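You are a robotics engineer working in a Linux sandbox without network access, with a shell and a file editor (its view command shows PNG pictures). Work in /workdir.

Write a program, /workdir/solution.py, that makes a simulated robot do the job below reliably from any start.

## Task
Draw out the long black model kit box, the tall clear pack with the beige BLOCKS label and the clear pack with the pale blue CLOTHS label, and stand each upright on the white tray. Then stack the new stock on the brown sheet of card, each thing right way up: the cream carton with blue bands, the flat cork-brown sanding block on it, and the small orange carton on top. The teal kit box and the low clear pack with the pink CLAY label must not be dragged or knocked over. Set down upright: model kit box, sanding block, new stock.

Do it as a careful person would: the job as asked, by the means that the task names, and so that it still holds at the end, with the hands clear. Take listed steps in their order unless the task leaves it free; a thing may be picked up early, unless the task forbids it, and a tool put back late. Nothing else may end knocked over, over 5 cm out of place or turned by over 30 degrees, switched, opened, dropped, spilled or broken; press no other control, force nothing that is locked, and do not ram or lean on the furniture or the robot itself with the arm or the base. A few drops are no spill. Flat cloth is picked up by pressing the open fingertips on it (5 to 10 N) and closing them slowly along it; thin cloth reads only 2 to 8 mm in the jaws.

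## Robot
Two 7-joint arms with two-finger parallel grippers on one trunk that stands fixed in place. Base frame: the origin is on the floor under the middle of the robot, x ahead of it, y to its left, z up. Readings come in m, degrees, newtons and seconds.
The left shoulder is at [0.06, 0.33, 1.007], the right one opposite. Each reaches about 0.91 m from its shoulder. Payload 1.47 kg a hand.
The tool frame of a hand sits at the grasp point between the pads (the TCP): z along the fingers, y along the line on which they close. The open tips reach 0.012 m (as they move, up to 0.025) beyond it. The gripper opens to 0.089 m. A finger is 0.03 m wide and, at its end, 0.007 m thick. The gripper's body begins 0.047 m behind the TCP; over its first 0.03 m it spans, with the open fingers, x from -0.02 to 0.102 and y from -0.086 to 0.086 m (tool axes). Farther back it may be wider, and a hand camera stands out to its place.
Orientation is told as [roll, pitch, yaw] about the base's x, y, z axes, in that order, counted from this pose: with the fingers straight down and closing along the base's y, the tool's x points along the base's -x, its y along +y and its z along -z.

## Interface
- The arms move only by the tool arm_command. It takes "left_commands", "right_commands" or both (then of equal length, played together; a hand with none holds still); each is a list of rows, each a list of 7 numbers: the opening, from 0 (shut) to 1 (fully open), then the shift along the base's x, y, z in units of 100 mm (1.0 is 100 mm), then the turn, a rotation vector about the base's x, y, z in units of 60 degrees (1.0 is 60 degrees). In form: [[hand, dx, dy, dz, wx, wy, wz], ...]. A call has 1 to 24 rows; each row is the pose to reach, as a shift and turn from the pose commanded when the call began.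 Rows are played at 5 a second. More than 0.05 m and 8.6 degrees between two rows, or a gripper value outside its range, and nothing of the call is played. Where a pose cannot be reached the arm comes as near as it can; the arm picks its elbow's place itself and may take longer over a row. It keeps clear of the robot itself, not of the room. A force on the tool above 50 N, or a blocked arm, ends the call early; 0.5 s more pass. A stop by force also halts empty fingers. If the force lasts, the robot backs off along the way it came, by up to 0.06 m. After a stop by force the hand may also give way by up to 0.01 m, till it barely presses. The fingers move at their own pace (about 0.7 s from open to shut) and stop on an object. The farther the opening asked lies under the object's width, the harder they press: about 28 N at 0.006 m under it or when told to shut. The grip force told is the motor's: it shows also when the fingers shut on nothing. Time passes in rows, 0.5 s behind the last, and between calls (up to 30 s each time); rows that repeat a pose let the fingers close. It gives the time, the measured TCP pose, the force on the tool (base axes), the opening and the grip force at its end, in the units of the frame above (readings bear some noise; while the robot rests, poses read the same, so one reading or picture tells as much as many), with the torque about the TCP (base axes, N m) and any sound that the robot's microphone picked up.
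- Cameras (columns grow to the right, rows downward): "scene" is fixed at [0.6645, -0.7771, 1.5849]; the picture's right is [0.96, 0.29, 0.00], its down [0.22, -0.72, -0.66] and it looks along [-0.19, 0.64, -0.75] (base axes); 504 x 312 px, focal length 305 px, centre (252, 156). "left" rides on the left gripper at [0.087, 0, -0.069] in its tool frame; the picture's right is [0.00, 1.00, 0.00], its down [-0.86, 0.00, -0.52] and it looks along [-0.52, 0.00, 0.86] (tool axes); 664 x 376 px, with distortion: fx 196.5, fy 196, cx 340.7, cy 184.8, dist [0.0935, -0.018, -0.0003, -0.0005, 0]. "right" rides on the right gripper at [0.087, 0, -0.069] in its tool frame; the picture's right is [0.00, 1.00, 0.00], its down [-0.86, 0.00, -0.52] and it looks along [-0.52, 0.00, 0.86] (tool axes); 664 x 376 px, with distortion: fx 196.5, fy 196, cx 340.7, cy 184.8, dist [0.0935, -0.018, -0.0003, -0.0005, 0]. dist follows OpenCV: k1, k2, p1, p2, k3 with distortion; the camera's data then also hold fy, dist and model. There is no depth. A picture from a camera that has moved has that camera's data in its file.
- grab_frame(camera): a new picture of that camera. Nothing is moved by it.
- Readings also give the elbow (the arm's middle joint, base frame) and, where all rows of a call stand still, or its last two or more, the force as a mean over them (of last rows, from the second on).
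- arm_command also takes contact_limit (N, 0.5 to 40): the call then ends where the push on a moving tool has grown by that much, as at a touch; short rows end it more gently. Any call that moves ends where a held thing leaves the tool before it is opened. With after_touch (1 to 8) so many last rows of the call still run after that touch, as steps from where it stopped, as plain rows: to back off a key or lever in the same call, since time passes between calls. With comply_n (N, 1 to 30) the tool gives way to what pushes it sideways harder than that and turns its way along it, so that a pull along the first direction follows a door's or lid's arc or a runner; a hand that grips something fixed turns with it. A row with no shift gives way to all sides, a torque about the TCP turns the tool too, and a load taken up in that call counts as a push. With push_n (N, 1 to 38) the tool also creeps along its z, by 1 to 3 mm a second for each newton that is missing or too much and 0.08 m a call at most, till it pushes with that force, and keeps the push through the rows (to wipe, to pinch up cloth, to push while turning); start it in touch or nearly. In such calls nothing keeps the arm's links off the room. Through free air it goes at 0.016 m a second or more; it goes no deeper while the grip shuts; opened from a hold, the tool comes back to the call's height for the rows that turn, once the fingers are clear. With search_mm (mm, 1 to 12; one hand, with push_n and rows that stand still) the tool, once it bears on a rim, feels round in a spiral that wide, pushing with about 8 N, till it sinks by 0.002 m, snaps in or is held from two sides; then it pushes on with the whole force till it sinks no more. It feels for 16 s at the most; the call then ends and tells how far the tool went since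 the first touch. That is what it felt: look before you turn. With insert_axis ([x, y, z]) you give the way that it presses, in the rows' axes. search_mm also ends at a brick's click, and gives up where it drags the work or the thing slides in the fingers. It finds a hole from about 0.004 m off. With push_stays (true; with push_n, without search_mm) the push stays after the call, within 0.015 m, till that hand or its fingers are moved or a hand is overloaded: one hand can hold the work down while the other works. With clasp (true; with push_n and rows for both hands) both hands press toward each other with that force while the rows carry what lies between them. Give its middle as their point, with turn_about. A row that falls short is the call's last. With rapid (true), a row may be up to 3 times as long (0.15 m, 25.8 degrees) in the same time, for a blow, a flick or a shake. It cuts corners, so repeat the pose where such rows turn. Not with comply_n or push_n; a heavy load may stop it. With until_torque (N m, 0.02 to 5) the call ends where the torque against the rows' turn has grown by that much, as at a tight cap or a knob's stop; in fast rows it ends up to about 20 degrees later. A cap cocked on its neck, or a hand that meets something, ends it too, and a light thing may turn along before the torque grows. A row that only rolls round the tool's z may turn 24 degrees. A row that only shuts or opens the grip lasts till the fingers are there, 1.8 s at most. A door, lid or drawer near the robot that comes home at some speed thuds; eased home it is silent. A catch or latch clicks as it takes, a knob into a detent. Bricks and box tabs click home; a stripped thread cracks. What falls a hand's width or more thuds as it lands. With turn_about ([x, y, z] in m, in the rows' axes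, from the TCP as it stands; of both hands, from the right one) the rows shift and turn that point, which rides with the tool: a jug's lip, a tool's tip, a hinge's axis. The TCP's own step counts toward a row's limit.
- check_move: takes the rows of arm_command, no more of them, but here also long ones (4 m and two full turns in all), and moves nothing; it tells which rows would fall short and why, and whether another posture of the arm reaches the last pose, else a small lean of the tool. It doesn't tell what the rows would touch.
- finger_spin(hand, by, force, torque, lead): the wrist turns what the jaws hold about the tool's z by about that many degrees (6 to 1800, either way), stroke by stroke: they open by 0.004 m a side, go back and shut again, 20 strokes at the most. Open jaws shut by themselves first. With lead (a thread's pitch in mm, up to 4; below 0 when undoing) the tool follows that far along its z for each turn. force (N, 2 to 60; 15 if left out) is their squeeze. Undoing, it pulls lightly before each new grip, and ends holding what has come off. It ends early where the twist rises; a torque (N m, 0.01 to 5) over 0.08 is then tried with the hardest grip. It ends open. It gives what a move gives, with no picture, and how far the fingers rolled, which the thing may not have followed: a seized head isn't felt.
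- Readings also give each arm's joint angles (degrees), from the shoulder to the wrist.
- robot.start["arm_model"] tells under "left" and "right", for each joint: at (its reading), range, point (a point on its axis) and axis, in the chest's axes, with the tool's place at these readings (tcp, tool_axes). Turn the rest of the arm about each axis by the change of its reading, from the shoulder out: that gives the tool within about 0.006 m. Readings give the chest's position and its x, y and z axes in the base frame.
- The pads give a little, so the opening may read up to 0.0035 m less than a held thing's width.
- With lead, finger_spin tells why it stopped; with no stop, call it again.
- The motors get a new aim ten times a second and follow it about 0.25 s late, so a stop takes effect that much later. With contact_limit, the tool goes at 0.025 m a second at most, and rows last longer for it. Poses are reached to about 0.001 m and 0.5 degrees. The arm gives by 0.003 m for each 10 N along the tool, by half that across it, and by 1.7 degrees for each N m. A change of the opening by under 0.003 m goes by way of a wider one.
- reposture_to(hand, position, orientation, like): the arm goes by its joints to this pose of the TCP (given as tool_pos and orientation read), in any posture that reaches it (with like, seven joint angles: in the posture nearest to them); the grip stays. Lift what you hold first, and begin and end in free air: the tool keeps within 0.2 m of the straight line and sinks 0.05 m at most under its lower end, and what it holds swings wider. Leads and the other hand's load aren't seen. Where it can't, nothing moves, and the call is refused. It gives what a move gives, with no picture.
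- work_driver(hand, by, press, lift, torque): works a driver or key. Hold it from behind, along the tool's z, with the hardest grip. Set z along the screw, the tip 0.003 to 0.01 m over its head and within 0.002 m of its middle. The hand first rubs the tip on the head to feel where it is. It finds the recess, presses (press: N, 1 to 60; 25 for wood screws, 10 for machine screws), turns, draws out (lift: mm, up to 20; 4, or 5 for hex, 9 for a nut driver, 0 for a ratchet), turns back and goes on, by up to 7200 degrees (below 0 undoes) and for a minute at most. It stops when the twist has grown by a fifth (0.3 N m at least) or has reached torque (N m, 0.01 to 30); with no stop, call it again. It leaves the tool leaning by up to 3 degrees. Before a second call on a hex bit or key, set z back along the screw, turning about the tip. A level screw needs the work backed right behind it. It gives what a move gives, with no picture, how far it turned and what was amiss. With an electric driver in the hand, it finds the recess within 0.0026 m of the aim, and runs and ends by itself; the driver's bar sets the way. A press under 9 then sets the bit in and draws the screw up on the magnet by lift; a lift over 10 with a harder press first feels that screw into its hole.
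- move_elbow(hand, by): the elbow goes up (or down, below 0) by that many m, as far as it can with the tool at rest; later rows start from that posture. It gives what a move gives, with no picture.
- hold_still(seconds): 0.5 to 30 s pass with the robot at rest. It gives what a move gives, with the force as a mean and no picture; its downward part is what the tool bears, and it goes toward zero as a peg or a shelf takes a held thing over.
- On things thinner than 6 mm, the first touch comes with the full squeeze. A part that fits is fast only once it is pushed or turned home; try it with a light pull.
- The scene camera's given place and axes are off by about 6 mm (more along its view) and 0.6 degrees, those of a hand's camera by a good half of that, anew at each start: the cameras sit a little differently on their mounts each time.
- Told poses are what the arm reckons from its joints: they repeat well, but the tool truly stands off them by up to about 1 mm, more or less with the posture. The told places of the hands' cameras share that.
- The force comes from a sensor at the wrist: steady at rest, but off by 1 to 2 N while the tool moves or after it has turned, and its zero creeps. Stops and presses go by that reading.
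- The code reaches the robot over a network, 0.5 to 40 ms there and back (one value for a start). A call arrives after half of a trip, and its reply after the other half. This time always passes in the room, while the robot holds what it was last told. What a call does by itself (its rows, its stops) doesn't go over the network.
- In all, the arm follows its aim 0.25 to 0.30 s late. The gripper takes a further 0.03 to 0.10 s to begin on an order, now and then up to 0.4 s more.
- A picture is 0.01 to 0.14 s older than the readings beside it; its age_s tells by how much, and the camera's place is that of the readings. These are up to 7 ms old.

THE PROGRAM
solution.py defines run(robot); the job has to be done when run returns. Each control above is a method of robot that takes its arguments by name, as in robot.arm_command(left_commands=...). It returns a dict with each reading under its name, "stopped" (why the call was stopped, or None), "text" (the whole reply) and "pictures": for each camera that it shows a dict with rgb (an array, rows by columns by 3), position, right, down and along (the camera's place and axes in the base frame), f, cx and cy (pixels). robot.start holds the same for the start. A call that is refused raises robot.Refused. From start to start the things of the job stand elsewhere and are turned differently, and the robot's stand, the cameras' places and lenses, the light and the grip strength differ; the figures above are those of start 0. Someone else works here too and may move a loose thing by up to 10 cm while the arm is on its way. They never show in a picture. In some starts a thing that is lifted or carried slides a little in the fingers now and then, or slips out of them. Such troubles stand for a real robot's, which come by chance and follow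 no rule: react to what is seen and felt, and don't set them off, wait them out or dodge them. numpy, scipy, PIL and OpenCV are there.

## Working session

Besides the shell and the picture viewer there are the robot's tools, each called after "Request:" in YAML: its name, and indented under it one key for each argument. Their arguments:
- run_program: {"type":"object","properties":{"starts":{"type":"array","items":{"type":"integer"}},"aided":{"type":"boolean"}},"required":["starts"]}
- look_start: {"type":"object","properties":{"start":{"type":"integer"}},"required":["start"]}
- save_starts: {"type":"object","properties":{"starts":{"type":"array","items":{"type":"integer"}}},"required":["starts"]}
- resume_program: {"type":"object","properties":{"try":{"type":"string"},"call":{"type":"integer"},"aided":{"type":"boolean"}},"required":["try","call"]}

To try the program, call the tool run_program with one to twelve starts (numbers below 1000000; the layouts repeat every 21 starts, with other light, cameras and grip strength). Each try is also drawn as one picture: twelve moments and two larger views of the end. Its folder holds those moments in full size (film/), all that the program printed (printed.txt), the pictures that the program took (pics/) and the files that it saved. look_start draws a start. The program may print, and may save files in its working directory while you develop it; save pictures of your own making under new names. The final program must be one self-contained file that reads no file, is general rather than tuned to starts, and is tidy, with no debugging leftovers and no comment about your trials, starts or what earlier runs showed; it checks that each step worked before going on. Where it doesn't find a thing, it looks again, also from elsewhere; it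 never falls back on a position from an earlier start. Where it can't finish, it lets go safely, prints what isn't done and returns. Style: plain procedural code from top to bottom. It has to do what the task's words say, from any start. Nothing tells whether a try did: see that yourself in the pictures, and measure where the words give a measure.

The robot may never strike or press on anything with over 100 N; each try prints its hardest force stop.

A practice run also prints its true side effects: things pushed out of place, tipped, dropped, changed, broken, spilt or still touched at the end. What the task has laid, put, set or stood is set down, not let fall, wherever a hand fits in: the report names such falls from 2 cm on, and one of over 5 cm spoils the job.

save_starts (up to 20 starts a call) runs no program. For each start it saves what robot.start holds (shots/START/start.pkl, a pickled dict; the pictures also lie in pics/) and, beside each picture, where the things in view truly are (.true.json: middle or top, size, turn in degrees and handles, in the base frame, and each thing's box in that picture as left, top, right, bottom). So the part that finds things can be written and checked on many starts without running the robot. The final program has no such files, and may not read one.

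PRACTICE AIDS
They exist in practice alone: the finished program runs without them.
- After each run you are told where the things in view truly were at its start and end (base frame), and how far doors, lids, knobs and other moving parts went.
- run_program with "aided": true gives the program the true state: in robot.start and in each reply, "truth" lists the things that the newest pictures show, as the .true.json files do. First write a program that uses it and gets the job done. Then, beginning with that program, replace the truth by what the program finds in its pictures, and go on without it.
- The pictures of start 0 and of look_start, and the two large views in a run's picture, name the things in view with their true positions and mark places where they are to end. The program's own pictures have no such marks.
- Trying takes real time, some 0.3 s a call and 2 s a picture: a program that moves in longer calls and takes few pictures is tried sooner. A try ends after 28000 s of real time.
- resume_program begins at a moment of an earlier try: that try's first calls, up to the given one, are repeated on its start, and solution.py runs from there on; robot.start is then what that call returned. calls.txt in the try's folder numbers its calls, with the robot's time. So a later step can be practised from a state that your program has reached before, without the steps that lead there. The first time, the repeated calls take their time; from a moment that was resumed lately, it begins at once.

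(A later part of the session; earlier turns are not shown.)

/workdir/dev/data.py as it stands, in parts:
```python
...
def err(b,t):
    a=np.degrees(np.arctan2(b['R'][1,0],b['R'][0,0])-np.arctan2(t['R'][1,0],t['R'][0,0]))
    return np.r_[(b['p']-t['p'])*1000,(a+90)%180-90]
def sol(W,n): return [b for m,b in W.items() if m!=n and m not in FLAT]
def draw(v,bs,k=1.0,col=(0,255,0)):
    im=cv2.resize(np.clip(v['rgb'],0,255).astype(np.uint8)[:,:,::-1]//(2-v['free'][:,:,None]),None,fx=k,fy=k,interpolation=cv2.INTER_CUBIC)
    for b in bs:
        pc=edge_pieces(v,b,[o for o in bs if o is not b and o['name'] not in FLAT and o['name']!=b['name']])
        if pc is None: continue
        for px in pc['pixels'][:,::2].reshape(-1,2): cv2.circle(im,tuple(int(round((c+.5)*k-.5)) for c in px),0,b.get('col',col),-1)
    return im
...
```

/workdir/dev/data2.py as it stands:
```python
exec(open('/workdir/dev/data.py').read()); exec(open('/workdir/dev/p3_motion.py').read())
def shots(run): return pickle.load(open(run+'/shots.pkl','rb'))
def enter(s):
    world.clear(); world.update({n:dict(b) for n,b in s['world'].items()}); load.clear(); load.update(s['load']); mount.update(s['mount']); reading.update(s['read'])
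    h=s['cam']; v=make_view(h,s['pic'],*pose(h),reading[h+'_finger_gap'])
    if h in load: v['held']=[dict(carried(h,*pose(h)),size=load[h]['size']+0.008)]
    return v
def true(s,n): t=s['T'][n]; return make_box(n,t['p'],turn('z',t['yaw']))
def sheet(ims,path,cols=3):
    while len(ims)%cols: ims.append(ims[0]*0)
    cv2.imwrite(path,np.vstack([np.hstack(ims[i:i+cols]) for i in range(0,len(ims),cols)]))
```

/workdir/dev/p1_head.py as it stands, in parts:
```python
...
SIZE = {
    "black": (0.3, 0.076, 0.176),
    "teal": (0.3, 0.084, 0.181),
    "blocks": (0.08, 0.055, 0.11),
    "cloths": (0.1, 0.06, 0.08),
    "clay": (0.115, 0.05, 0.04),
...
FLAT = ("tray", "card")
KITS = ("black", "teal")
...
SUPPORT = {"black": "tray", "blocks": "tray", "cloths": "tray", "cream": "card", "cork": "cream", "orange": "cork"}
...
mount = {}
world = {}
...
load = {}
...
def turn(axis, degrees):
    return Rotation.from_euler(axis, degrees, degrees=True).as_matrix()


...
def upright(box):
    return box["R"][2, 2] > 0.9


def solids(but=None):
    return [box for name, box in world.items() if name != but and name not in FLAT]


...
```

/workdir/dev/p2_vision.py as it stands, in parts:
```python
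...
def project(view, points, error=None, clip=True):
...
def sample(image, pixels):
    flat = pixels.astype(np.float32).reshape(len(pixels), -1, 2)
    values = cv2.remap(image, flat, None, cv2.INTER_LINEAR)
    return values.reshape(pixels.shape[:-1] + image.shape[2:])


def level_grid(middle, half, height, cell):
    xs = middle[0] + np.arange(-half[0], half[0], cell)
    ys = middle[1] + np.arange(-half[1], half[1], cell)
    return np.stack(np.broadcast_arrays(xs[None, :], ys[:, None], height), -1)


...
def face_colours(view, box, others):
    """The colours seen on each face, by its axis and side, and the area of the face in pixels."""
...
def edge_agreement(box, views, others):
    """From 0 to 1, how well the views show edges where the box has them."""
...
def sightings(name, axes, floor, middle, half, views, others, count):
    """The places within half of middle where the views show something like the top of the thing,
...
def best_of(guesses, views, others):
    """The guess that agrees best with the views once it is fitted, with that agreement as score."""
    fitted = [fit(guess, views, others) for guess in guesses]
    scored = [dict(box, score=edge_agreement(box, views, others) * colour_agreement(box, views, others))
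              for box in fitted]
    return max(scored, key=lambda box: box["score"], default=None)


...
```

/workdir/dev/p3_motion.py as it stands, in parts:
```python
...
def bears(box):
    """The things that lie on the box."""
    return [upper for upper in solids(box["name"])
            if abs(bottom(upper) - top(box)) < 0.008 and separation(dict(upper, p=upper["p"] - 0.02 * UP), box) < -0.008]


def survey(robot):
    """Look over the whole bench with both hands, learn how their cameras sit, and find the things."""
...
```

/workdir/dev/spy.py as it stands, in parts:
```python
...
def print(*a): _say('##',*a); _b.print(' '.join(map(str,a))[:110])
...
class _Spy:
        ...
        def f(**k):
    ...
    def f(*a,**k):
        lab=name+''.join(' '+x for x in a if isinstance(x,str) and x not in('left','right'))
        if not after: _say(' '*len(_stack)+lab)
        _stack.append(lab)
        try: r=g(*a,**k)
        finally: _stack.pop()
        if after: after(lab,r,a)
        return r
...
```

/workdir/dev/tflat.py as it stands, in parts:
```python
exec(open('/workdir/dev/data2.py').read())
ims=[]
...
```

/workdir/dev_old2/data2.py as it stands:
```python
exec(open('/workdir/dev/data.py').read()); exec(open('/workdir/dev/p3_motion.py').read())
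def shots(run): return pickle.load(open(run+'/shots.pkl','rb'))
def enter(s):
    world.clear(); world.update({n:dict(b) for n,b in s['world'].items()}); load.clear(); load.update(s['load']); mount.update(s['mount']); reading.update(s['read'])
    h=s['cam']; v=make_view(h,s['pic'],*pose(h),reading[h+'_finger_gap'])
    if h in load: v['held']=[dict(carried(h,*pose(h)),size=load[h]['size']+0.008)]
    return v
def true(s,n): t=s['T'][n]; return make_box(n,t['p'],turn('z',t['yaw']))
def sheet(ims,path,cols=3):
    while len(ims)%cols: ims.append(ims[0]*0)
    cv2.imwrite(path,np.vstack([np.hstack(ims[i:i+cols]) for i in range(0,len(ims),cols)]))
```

```bash
cd /workdir && awk '/advance black/{f++} f>=2 && f<=3' runs/012_start86/log.txt | cut -c1-200 | grep -v "shot\|sought_near [ct]" | sed -n 8,60p
```

```text
      V sought_near blocks blocks 0.44 [-1, -4, 0] 0.5
    37 85.9 r [0.3575, -0.0322, 1.0142] [0.1, 0.2, -179.7] F [0.1, -0.3, 0.3] [0.05, 0.01, 0.0] g 0.0889 0.1 
    38 90.2 r [0.3579, -0.031, 0.9446] [-0.1, -0.3, -179.6] F [0.0, 0.2, 0.3] [-0.04, 0.0, -0.01] g 0.0889 0.0 
    39 91.1 r [0.358, -0.0306, 0.9451] [-0.2, -0.2, -179.6] F [0.2, 1.4, 1.1] [0.0, -0.02, 0.03] g 0.076 3.2 
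    40 92.0 r [0.3581, -0.0306, 0.9455] [-0.2, -0.2, -179.6] F [-0.6, 0.2, 2.8] [-0.06, -0.02, 0.0] g 0.0753 25.5 
      P [0.509, -0.427, 0.892] [1.0, 0.0, 0.0] load ([26.0, 0.0, 53.0], [0.0, 0.0, -1.0])
 put_down tray
    41 94.2 r [0.3577, -0.0301, 1.0999] [-0.2, -0.4, -179.6] F [0.1, 0.1, -3.2] [-0.01, 0.09, 0.0] g 0.0753 24.3 
      T black [0.383, -0.029, 1.047] 0.0 0 inhand [26.0, -1.0, 53.0] est [26.0, 0.0, 53.0]
      V best_shifted black 0.38 [0, 0, -8] 0.4
    43 95.4 r [0.3574, -0.0304, 1.1088] [-0.2, -0.4, -179.6] F [0.0, 0.0, -3.5] [0.0, 0.07, -0.01] g 0.0753 24.5 
      T black [0.383, -0.03, 1.055] 0.0 0 inhand [26.0, -0.0, 54.0] est [26.0, -0.0, 61.0]
    44 99.5 r [0.4827, -0.4275, 1.1092] [0.1, 0.1, 180.0] F [-0.3, -0.2, -3.5] [0.04, 0.05, -0.01] g 0.0753 24.7 
      T black [0.509, -0.427, 1.056] 0.0 0 inhand [26.0, -1.0, 53.0] est [26.0, -0.0, 61.0]
      V best_shifted black 0.45 [0, 0, -61] 0.0
    46 101.1 r [0.4842, -0.4256, 1.0413] [0.1, -0.2, -180.0] F [0.0, 0.1, -3.2] [0.0, 0.08, 0.0] g 0.0753 24.8 
      T black [0.51, -0.425, 0.988] 0.0 0 inhand [26.0, -1.0, 53.0] est [26.0, -0.0, 115.0]
  lower
    47 104.4 r [0.4838, -0.427, 0.9926] [0.1, -0.2, -180.0] F [0.0, -0.2, -3.3] [0.02, 0.09, 0.01] g 0.0753 25.0 
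      T black [0.51, -0.427, 0.94] 0.0 0 inhand [26.0, -0.0, 53.0] est [26.0, -0.0, 115.0]
## Looking again: nothing was felt under the black kit box
 review
    48 107.3 r [0.4837, -0.4269, 1.2638] [-0.2, -0.5, -179.9] F [-0.1, -0.2, -3.6] [0.02, 0.06, 0.0] g 0.0753 24.8 
      T black [0.509, -0.426, 1.21] 0.0 0 inhand [26.0, -1.0, 54.0] est [26.0, -0.0, 115.0]
    49 109.5 r [0.4399, -0.2629, 1.2729] [-0.1, 17.8, 147.4] F [0.3, 0.6, -4.2] [-0.03, 0.11, -0.02] g 0.0753 24.9 
      T black [0.474, -0.284, 1.23] -33.0 18 inhand [25.0, -1.0, 53.0] est [26.0, -0.0, 115.0]
    51 111.7 r [0.4349, -0.4163, 1.2724] [0.5, 18.3, 166.9] F [0.5, 0.0, -4.1] [0.02, 0.17, -0.01] g 0.0753 24.5 
      T black [0.475, -0.425, 1.23] -13.0 19 inhand [26.0, -1.0, 53.0] est [26.0, -0.0, 115.0]
    53 113.9 r [0.3721, -0.5554, 1.2734] [-0.3, 17.7, -173.3] F [0.3, -0.2, -3.9] [0.01, 0.17, -0.01] g 0.0753 24.9 
      T black [0.412, -0.55, 1.231] 7.0 18 inhand [25.0, -0.0, 53.0] est [26.0, -0.0, 115.0]
      W review ('teal', [0, -3, 1], 0.3) ('blocks', [-1, -1, 0], -0.5) ('cloths', [0, -2, 0], 0.3) ('clay', [-2, -5, -3], 0.3) ('cream', [1, -2, 0], -0.7) ('cork', [1, -1, 0], -0.1) ('orange', [0, -2,
advance black
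      P [0.509, -0.427, 0.892] [1.0, 0.0, 0.0] load ([26.0, -0.0, 115.0], [-0.005, -0.0, -1.0])
 put_down tray
      V best_shifted black 0.77 [18, -2, -88] -0.2
    56 116.5 r [0.4923, -0.426, 1.2182] [0.0, 0.8, -179.2] F [-0.2, 0.0, -3.4] [0.0, 0.08, -0.02] g 0.0753 24.9 
      T black [0.519, -0.425, 1.166] 1.0 1 inhand [26.0, -1.0, 53.0] est [16.0, 0.0, 141.0]
      V best_shifted black 0.62 [-10, 2, -125] -0.1
    58 119.0 r [0.4926, -0.4268, 1.1038] [0.0, 0.4, 179.7] F [-0.1, -0.1, -3.5] [0.02, 0.05, 0.01] g 0.0753 24.3 
      T black [0.519, -0.427, 1.051] 0.0 1 inhand [26.0, 0.0, 53.0] est [14.0, -0.0, 177.0]
  lower
    59 122.3 r [0.493, -0.4269, 1.0549] [-0.1, 0.7, -179.8] F [0.3, 0.1, -3.2] [-0.02, 0.13, -0.02] g 0.0753 25.3 
      T black [0.52, -0.427, 1.002] 0.0 1 inhand [26.0, 0.0, 53.0] est [14.0, -0.0, 177.0]
## Looking again: nothing was felt under the black kit box
 review
    60 124.9 r [0.4933, -0.4273, 1.2751] [-0.1, 0.7, -179.9] F [0.5, -0.3, -3.2] [0.02, 0.16, -0.02] g 0.0753 25.4 
      T black [0.519, -0.427, 1.223] 0.0 1 inhand [25.0, -0.0, 52.0] est [14.0, -0.0, 177.0]
    61 126.2 r [0.4927, -0.4263, 1.3245] [3.2, 15.3, -179.4] F [0.6, 0.2, -3.9] [-0.04, 0.19, -0.03] g 0.0753 25.2 
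      T black [0.531, -0.428, 1.28] 0.0 16 inhand [25.0, -1.0, 53.0] est [14.0, -0.0, 177.0]
    62 128.3 r [0.4481, -0.2629, 1.3358] [-0.1, 17.8, 147.8] F [0.5, 0.4, -3.6] [0.01, 0.18, -0.04] g 0.0753 25.1 
      T black [0.482, -0.284, 1.293] -32.0 18 inhand [25.0, -0.0, 53.0] est [14.0, -0.0, 177.0]
    64 130.6 r [0.4433, -0.417, 1.3343] [0.2, 18.3, 167.1] F [0.7, 0.2, -3.9] [0.0, 0.21, -0.04] g 0.0753 24.9 
      T black [0.483, -0.426, 1.292] -13.0 19 inhand [25.0, -0.0, 53.0] est [14.0, -0.0, 177.0]
```

```bash
cd /workdir && cat > dev/tfaces.py <<'E'
exec(open('/workdir/dev/data2.py').read())
def patch(v,box,axis,side,k=1.3):
    a,b=[i for i in range(3) if i!=axis]
    u=np.linspace(-.5,.5,int(box['size'][a]*1000*k)); w=np.linspace(.5,-.5,int(box['size'][b]*1000*k))
    P=np.zeros((len(w),len(u),3)); P[...,a]=u[None]*side*(-1 if axis==1 else 1); P[...,b]=w[:,None]; P[...,axis]=side/2
    P=box['p']+(P*box['size'])@box['R'].T
    im=np.clip(sample(v['rgb'],project(v,P)),0,255).astype(np.uint8)[:,:,::-1]
    out=np.zeros((146,152,3),np.uint8); out[:im.shape[0],:im.shape[1]]=im; return out
def strip(views,box,others):
    row=[]
    for axis,side in itertools.product(range(3),(1,-1)):
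        ar=[face_colours(v,box,others).get((axis,side),(0,0))[1] for v in views]
        row.append(patch(views[np.argmax(ar)],box,axis,side) if max(ar)>0 else np.zeros((146,152,3),np.uint8))
    return np.hstack(row)
rows=[]
S=shots('runs/011_start66'); enter(S[8]); W=dict(world); M=dict(mount); V=[enter(s) for s in S[:8]]; mount.update(M)
for n in('blocks','cloths','cream','cork','orange'): rows.append(strip(V,W[n],sol(W,n)))
for st,n in((78,'blocks'),(81,'cloths'),(83,'cloths'),(79,'cream'),(84,'cream')):
    S=shots(f'runs/012_start{st}'); i=next(i for i,s in enumerate(S) if n in s['world'] and not upright(s['world'][n]))
    V=[enter(s) for s in S[i-3:i]]; enter(S[i]); rows.append(strip(V,world[n],solids(n)))
sheet([rows[i] for i in (0,5,1,6,2,8,3,7,4,9)],'v/faces.png',2)
E
python dev/tfaces.py
```

```text
(no output)
```

View /workdir/v/faces.png

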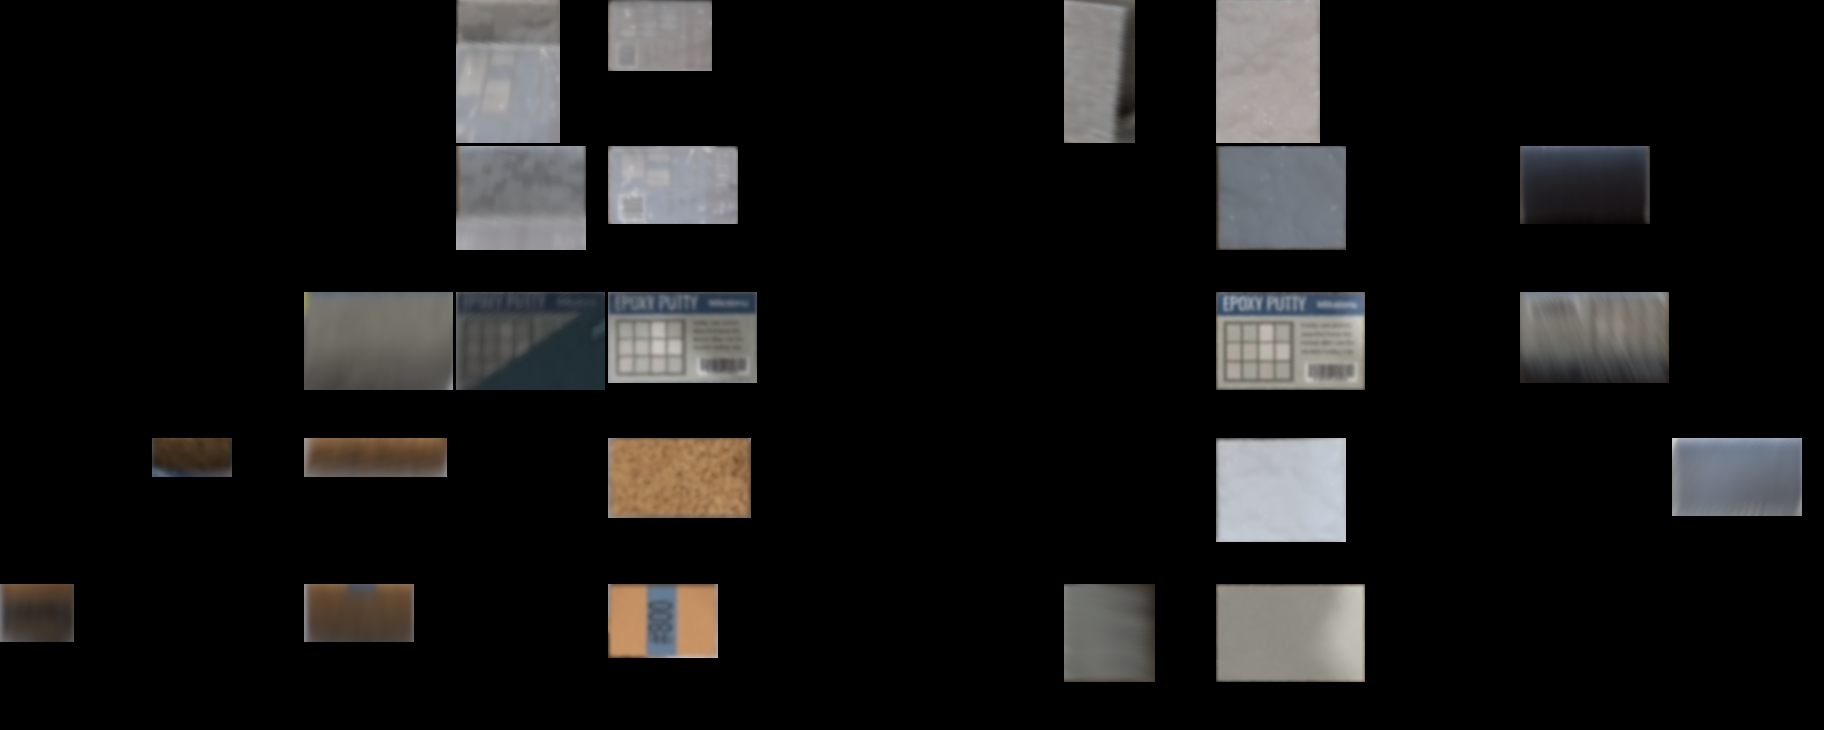

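```bash
cd /workdir && nproc && free -g | head -2 && grep -E "V search|W survey" runs/012_start77/log.txt | cut -c1-200 | head -12; cat > dev/tsurvey.py <<'E'
exec(open('/workdir/dev/data2.py').read())
import multiprocessing as mp
cv2.setNumThreads(1)
def one(run):
    global look_from,park
    try: S=shots(run)[:8]
    except Exception: return None
    if len(S)<8 or not S[7].get('T') or 'mount' not in S[0] or not S[7]['tag'].startswith('survey'): return None
    V={h:[enter(s) for s in S if s['cam']==h] for h in('left','right')}
    world.clear(); mount.update(left=np.zeros(6),right=np.zeros(6))
    look_from=lambda r,h,l:V[h]; park=lambda r,h:None
    survey(None)
    return run,{n:np.r_[err(b,true(S[7],n)),b['score']] for n,b in world.items() if n in S[7]['T']}
with mp.Pool() as p: R=[r for r in p.map(one,sorted(glob.glob(sys.argv[1] if len(sys.argv)>1 else 'runs/0*')),1) if r]
print(len(R))
for n in SIZE:
    E=np.array([r[n] for _,r in R if n in r]); print(f'{n:7}',len(E),'rms',np.sqrt((E[:,[0,1,3]]**2).mean(0)),'max',np.abs(E[:,[0,1,3]]).max(0),'score',E[:,4].min().round(2),np.median(E[:,4]).round(2),[(k[5:],r[n].round(1).tolist()) for k,r in R if n in r and (np.abs(r[n][:2]).max()>5 or abs(r[n][3])>(1.2 if n in KITS+FLAT else 2.5))])
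E
time OMP_NUM_THREADS=1 OPENBLAS_NUM_THREADS=1 python dev/tsurvey.py
```

```text
2
               total        used        free      shared  buff/cache   available
Mem:               3           0           2           0           0           3
      V search teal teal 0.56 [-1, -5, -1] 0.3
      V search black black 0.49 [-2, -4, -2] 2.5
      V search blocks blocks 0.63 [-1, 1, -2] -0.7
      V search cloths cloths 0.74 [-1, 1, -2] 0.1
      V search clay clay 0.77 [-1, -3, -1] 0.1
      V search cream cream 0.75 [0, -1, 2] -0.3
      V search cork cork 0.87 [0, -2, 2] -0.7
      V search orange orange 0.86 [1, -2, 3] 0.5
      V search tray tray 0.86 [-2, -1, 1] 0.0
      V search card card 0.96 [-1, -2, 0] -0.1
      W survey ('teal', [-1, -3, 1], -0.1) ('black', [-1, -3, 0], 3.1) ('blocks', [-1, 0, 0], 0.1) ('cloths', [-1, 0, 0], 0.1) ('clay', [-1, -2, -3], 0.0) ('cream', [0, -2, 0], -0.2) ('cork', [0, -2, 
Still running in the background as job /tmp/bash_jobs.1000/27df5d3fa2c8 (pid 4150).
```

```bash
cd /workdir && tail -n 11 /tmp/bash_jobs.1000/27df5d3fa2c8/stdout | cut -c1-420; cat > dev/t77.py <<'E'
exec(open('/workdir/dev/data2.py').read())
S=shots('runs/012_start77'); V=[enter(s) for s in S[:8]]; enter(S[8])
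t=true(S[7],'black'); o=solids('black')
for b in (world['black'],t): f=best_of([b],V,o); print(err(f,t),f['score'],edge_agreement(f,V,o))
for g in sightings('black',np.eye(3),.804,world['black']['p'],(.12,.12),V,o,6): f=best_of([g],V,o); print(err(g,t),err(f,t),f['score'])
sheet([draw(v,[dict(world['black'],col=(0,0,255)),t],1.0) for v in V[4:]],'v/t77.png',2)
E
python dev/t77.py
```

```text
44
black   44 rms [1.3  1.61 0.64] max [2.82 3.75 3.1 ] score 0.5 0.69 [('009_start57', [-0.6, -2.9, 0.0, -2.2, 0.5]), ('012_start77', [-0.9, -2.9, 0.0, 3.1, 0.6])]
teal    44 rms [1.08 1.8  0.37] max [2.26 3.32 1.03] score 0.73 0.83 []
blocks  44 rms [1.43 1.56 0.45] max [2.83 3.21 1.12] score 0.78 0.85 []
cloths  44 rms [1.44 1.52 0.35] max [2.59 3.25 0.91] score 0.75 0.83 []
clay    44 rms [1.72 2.37 0.49] max [3.31 5.21 2.04] score 0.71 0.78 [('012_start86', [-1.7, -5.2, -3.0, 0.3, 0.7])]
cream   44 rms [1.22 1.03 0.36] max [3.75 2.18 0.66] score 0.68 0.77 []
cork    44 rms [1.19 1.05 0.32] max [4.04 2.16 0.68] score 0.86 0.92 []
orange  44 rms [1.17 1.02 0.37] max [3.85 2.22 0.79] score 0.67 0.79 []
tray    44 rms [1.61 1.39 0.11] max [3.24 2.99 0.21] score 0.78 0.84 []
card    44 rms [1.35 1.14 0.16] max [2.55 2.37 0.4 ] score 0.65 0.94 []
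[-0.24 -1.15  0.    2.39] 0.6659180653898772 0.6735079433980935
[ 0.09 -0.72  0.    0.07] 0.7293979072067829 0.7504470876578654
[-0.66 -2.66  0.    0.  ] [ 0.09 -0.73  0.    0.06] 0.7295923627410795
[29.34 -2.66  0.    0.  ] [30.74 -0.99  0.   -0.05] 0.3866880509826079
[-58.16  -2.66   0.     0.  ] [-60.85   0.     0.    -0.64] 0.2729919612716154
[-20.66  -2.66   0.     0.  ] [-21.96  -1.04   0.     0.11] 0.3427462726355003
[16.84 -2.66  0.    0.  ] [16.65 -0.68  0.   -0.22] 0.41729070334509966
[-33.16  -2.66   0.     0.  ] [-32.92  -0.57   0.    -0.18] 0.3043772186675562
```

View /workdir/v/t77.png

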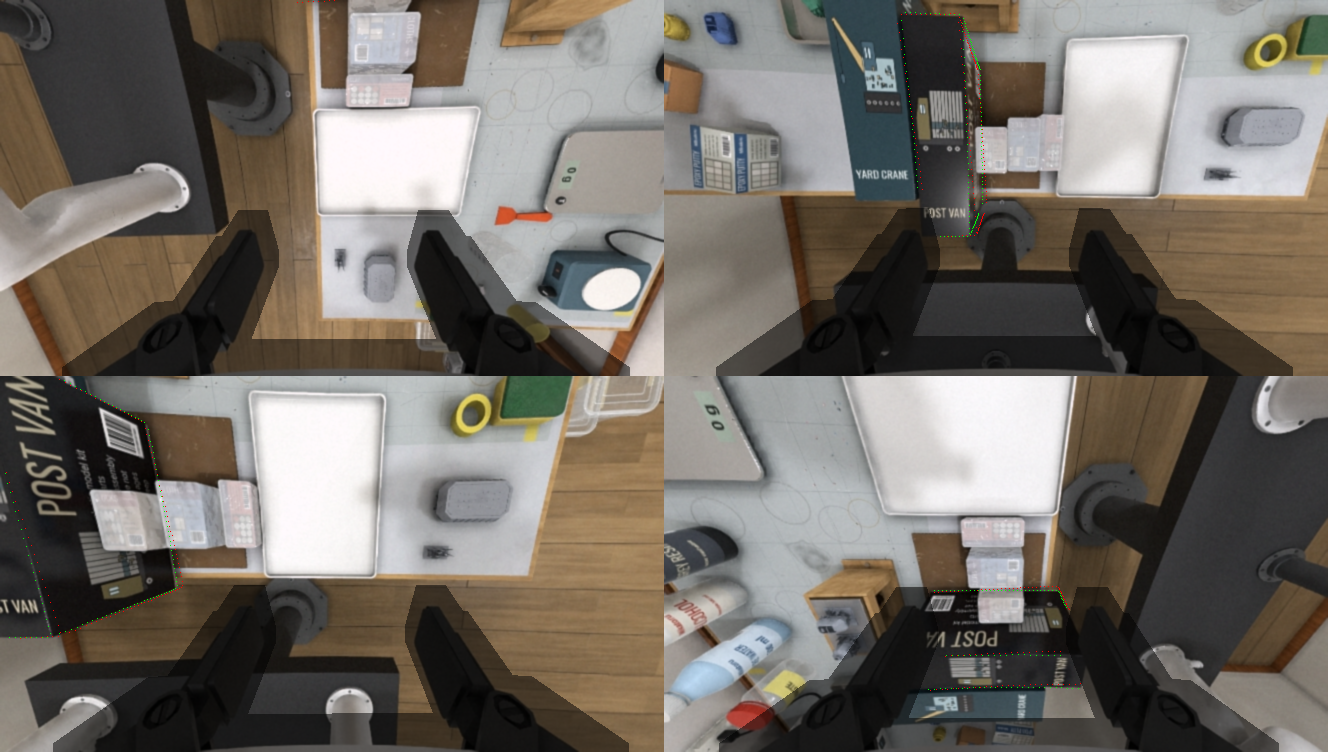

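```bash
cd /workdir && python - <<'E'
import pickle,numpy as np
s=pickle.load(open('shots/0/start.pkl','rb'))
m=s['arm_model']
for h in('left','right'):
    print(h); a=m[h]
    if isinstance(a,dict):
        for k,v in a.items():
            if isinstance(v,list) and isinstance(v[0],dict):
                for j in v: print(' ',j)
            else: print(k,v)
E
head -c 1500 dev/tcheck.py; grep -m1 -B3 -A3 "fell short" runs/012_start79/log.txt | cut -c1-200
```

```text
left
at [59.23, -22.91, -21.08, 120.62, -8.14, 80.98, -139.07]
range [[-175.0, 175.0], [-116.0, 118.0], [-175.0, 175.0], [-3.0, 181.0], [-175.0, 175.0], [-95.0, 178.0], [-175.0, 175.0]]
point [[0.06, 0.33, 0.0], [0.06, 0.33, 0.0], [0.0016, 0.428, 0.2699], [0.041, 0.3989, 0.289], [0.3127, 0.1776, 0.3111], [0.3127, 0.1776, 0.3111], [0.3701, 0.1277, 0.2141]]
axis [[0.0, 0.0, -1.0], [0.8592, 0.5116, 0.0], [0.1992, -0.3345, -0.9211], [0.6322, 0.7621, -0.14], [-0.7458, 0.6475, 0.1565], [0.6555, 0.7552, -0.0002], [0.0, 0.0003, 1.0]]
slides [False, False, False, False, False, False, False]
tcp [0.3701, 0.1277, 0.0643]
tool_axes [[-1.0, 0.0006, 0.0], [0.0006, 1.0, -0.0003], [0.0, -0.0003, -1.0]]
right
at [64.74, -28.68, -25.11, 115.93, -11.76, 90.41, -137.71]
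range [[-175.0, 175.0], [-116.0, 118.0], [-175.0, 175.0], [-3.0, 181.0], [-175.0, 175.0], [-95.0, 178.0], [-175.0, 175.0]]
point [[0.06, -0.33, 0.0], [0.06, -0.33, 0.0], [0.0, -0.4571, 0.2571], [0.0379, -0.4289, 0.2799], [0.3015, -0.2105, 0.3582], [0.3015, -0.2105, 0.3582], [0.3577, -0.1594, 0.2612]]
axis [[0.0, 0.0, 1.0], [-0.9043, 0.4268, 0.0], [-0.2048, -0.4339, 0.8774], [-0.6599, 0.7232, 0.2037], [0.7397, 0.6729, 0.0071], [-0.673, 0.7397, -0.0002], [0.0001, -0.0002, -1.0]]
slides [False, False, False, False, False, False, False]
tcp [0.3577, -0.1594, 0.1114]
tool_axes [[-1.0, 0.0, -0.0001], [0.0, 1.0, -0.0002], [0.0001, -0.0002, -1.0]]
exec(open('/workdir/dev/data.py').read())
M=pickle.load(open('/workdir/dev/mounts_true.pkl','rb'))
for run in M:
    S=loadrun(run); mount.update(M[run])
    C=[s for s in S if s['tag']=='check']
    if len(C)<3: continue
    W=C[-1]['W']; out=[]
    for n in('black','blocks','cloths','tray','clay','teal','card','cream','cork','orange'):
        vs=[toview(s) for s in (C[:1] if n in('black','blocks','cloths','tray') else C[1:])]
        b=best_of([W[n]],vs,sol(W,n)); out.append(f"{n} {b['score']:.2f} {np.abs(err(b,W[n])).max():.0f}")
    print(run[-8:],*out)
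    if run.endswith('start0'):
        ims=[draw(toview(s),[],1.0) for s in C]+[draw(toview([s for s in S if s['tag']=='survey'][6]),[],1.0)]
        cv2.imwrite('/workdir/v/check.png',np.vstack([np.hstack(ims[:2]),np.hstack(ims[2:])]))
    131 shot 40 left
    132 243.6 l [0.1336, -0.2961, 1.0702] [4.2, 18.9, 170.4] F [0.2, 0.1, -0.1] [-0.02, 0.02, -0.02] g 0.0644 0.1  ('left hand out of reach, approached as far as the arm can', 'row 3 (row 3: the arm w
    133 244.4 l [0.1332, -0.2962, 1.0704] [4.3, 18.9, 170.3] F [0.0, -0.1, -0.1] [0.01, 0.0, 0.0] g 0.0644 0.1  ('left hand out of reach, approached as far as the arm can', 'row 1 (row 1: the arm woul
## Looking again: the left hand fell short of its goal
 review
    134 246.6 l [0.1238, -0.1258, 1.0692] [0.1, 18.2, 135.2] F [0.1, -0.2, 0.1] [0.01, 0.0, 0.01] g 0.0644 0.0 
    135 shot 41 left
```

```bash
cd /workdir && cat > dev/tprint.py <<'E'
exec(open('/workdir/dev/data2.py').read())
import collections
def top_pattern(box, views, others, border):
    areas = [face_colours(view, box, others).get((2, 1), (None, 0))[1] for view in views]
    if max(areas) < 300: return None,0
    view = views[np.argmax(areas)]
    grid = level_grid((0, 0), box["size"] / 2 - border, box["size"][2] / 2, 0.001)
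    tone = np.log(sample(view["rgb"], project(view, box["p"] + grid @ box["R"].T)) + 5)
    return cv2.GaussianBlur(tone, (0, 0), 1.2) - cv2.GaussianBlur(tone, (0, 0), 5),max(areas)
def match(a,b): return max(cv2.matchTemplate(a,np.ascontiguousarray(x),cv2.TM_CCOEFF_NORMED).max() for x in(b,b[::-1,::-1]))
res=collections.defaultdict(list)
for run in sorted(glob.glob(sys.argv[1])):
    S=shots(run); V=[enter(s) for s in S[:8]]; enter(S[8])
    P={n:top_pattern(world[n],V,solids(n),0.009)[0] for n in SUPPORT if n!='black'}
    i=8; cnt=0
    while i<len(S)-2 and cnt<5:
        if all(s['tag'].endswith('review') for s in S[i:i+3]):
            V=[enter(s) for s in S[i:i+3]]; enter(S[min(i+3,len(S)-1)]); cnt+=1
            for n in P:
                if n in world and not bears(world[n]) and np.linalg.norm((world[n]['p']-V[1]['eye'])[:2])<0.2:
                    for flip in (0,180) if not upright(world[n]) else (0,):
                        a,ar=top_pattern(dict(world[n],R=world[n]['R']@turn('x',flip)),V,solids(n),0.004)
                        if a is not None: res[n,round(S[i]['T'][n]['tilt']/45)*45].append((round(float(match(a,P[n])),2),round(float(a.std()*1000)),int(ar),run[-2:]))
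            i+=3
        else: i+=1
for k in sorted(res): r=sorted(res[k]); print(k,len(r),*r[:7],'...',r[len(r)//2],r[-1])
E
python dev/tprint.py 'runs/01*'
```

```text
('blocks', 0) 38 (0.17, 346, 1154, '83') (0.21, 329, 1136, '87') (0.23, 300, 1265, '81') (0.26, 341, 1234, '82') (0.74, 20, 2698, '64') (0.76, 22, 2285, '64') (0.79, 22, 1287, '65') ... (0.83, 20, 2251, '74') (0.88, 21, 1951, '82')
('cloths', 0) 32 (0.16, 292, 1528, '84') (0.17, 305, 1441, '80') (0.18, 382, 1330, '79') (0.57, 17, 2614, '67') (0.61, 16, 2685, '64') (0.67, 18, 2580, '65') (0.68, 16, 2751, '71') ... (0.77, 20, 2998, '82') (0.85, 18, 2843, '72')
('cloths', 90) 3 (0.19, 16, 475, '83') (0.2, 41, 600, '81') (0.2, 215, 671, '87') ... (0.2, 41, 600, '81') (0.2, 215, 671, '87')
('cork', 0) 8 (0.18, 256, 1370, '71') (0.86, 51, 3468, '85') (0.86, 58, 10972, '85') (0.88, 31, 2270, '65') (0.88, 39, 2362, '14') (0.88, 40, 2329, '68') (0.89, 34, 2372, '64') ... (0.88, 39, 2362, '14') (0.89, 44, 2124, '80')
('cream', 0) 4 (0.9, 111, 3560, '71') (0.93, 93, 3697, '80') (0.94, 100, 3806, '61') (0.94, 103, 3555, '63') ... (0.94, 100, 3806, '61') (0.94, 103, 3555, '63')
('cream', 90) 3 (0.16, 217, 570, '80') (0.22, 50, 593, '80') (0.52, 43, 548, '79') ... (0.22, 50, 593, '80') (0.52, 43, 548, '79')
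('cream', 180) 1 (0.11, 5, 3499, '85') ... (0.11, 5, 3499, '85') (0.11, 5, 3499, '85')
('orange', 0) 26 (0.88, 72, 4179, '68') (0.89, 77, 3510, '19') (0.9, 71, 3815, '67') (0.9, 77, 4209, '72') (0.91, 73, 3588, '65') (0.91, 73, 3870, '60') (0.93, 68, 3758, '14') ... (0.94, 70, 3804, '64') (0.97, 49, 1358, '65')
```

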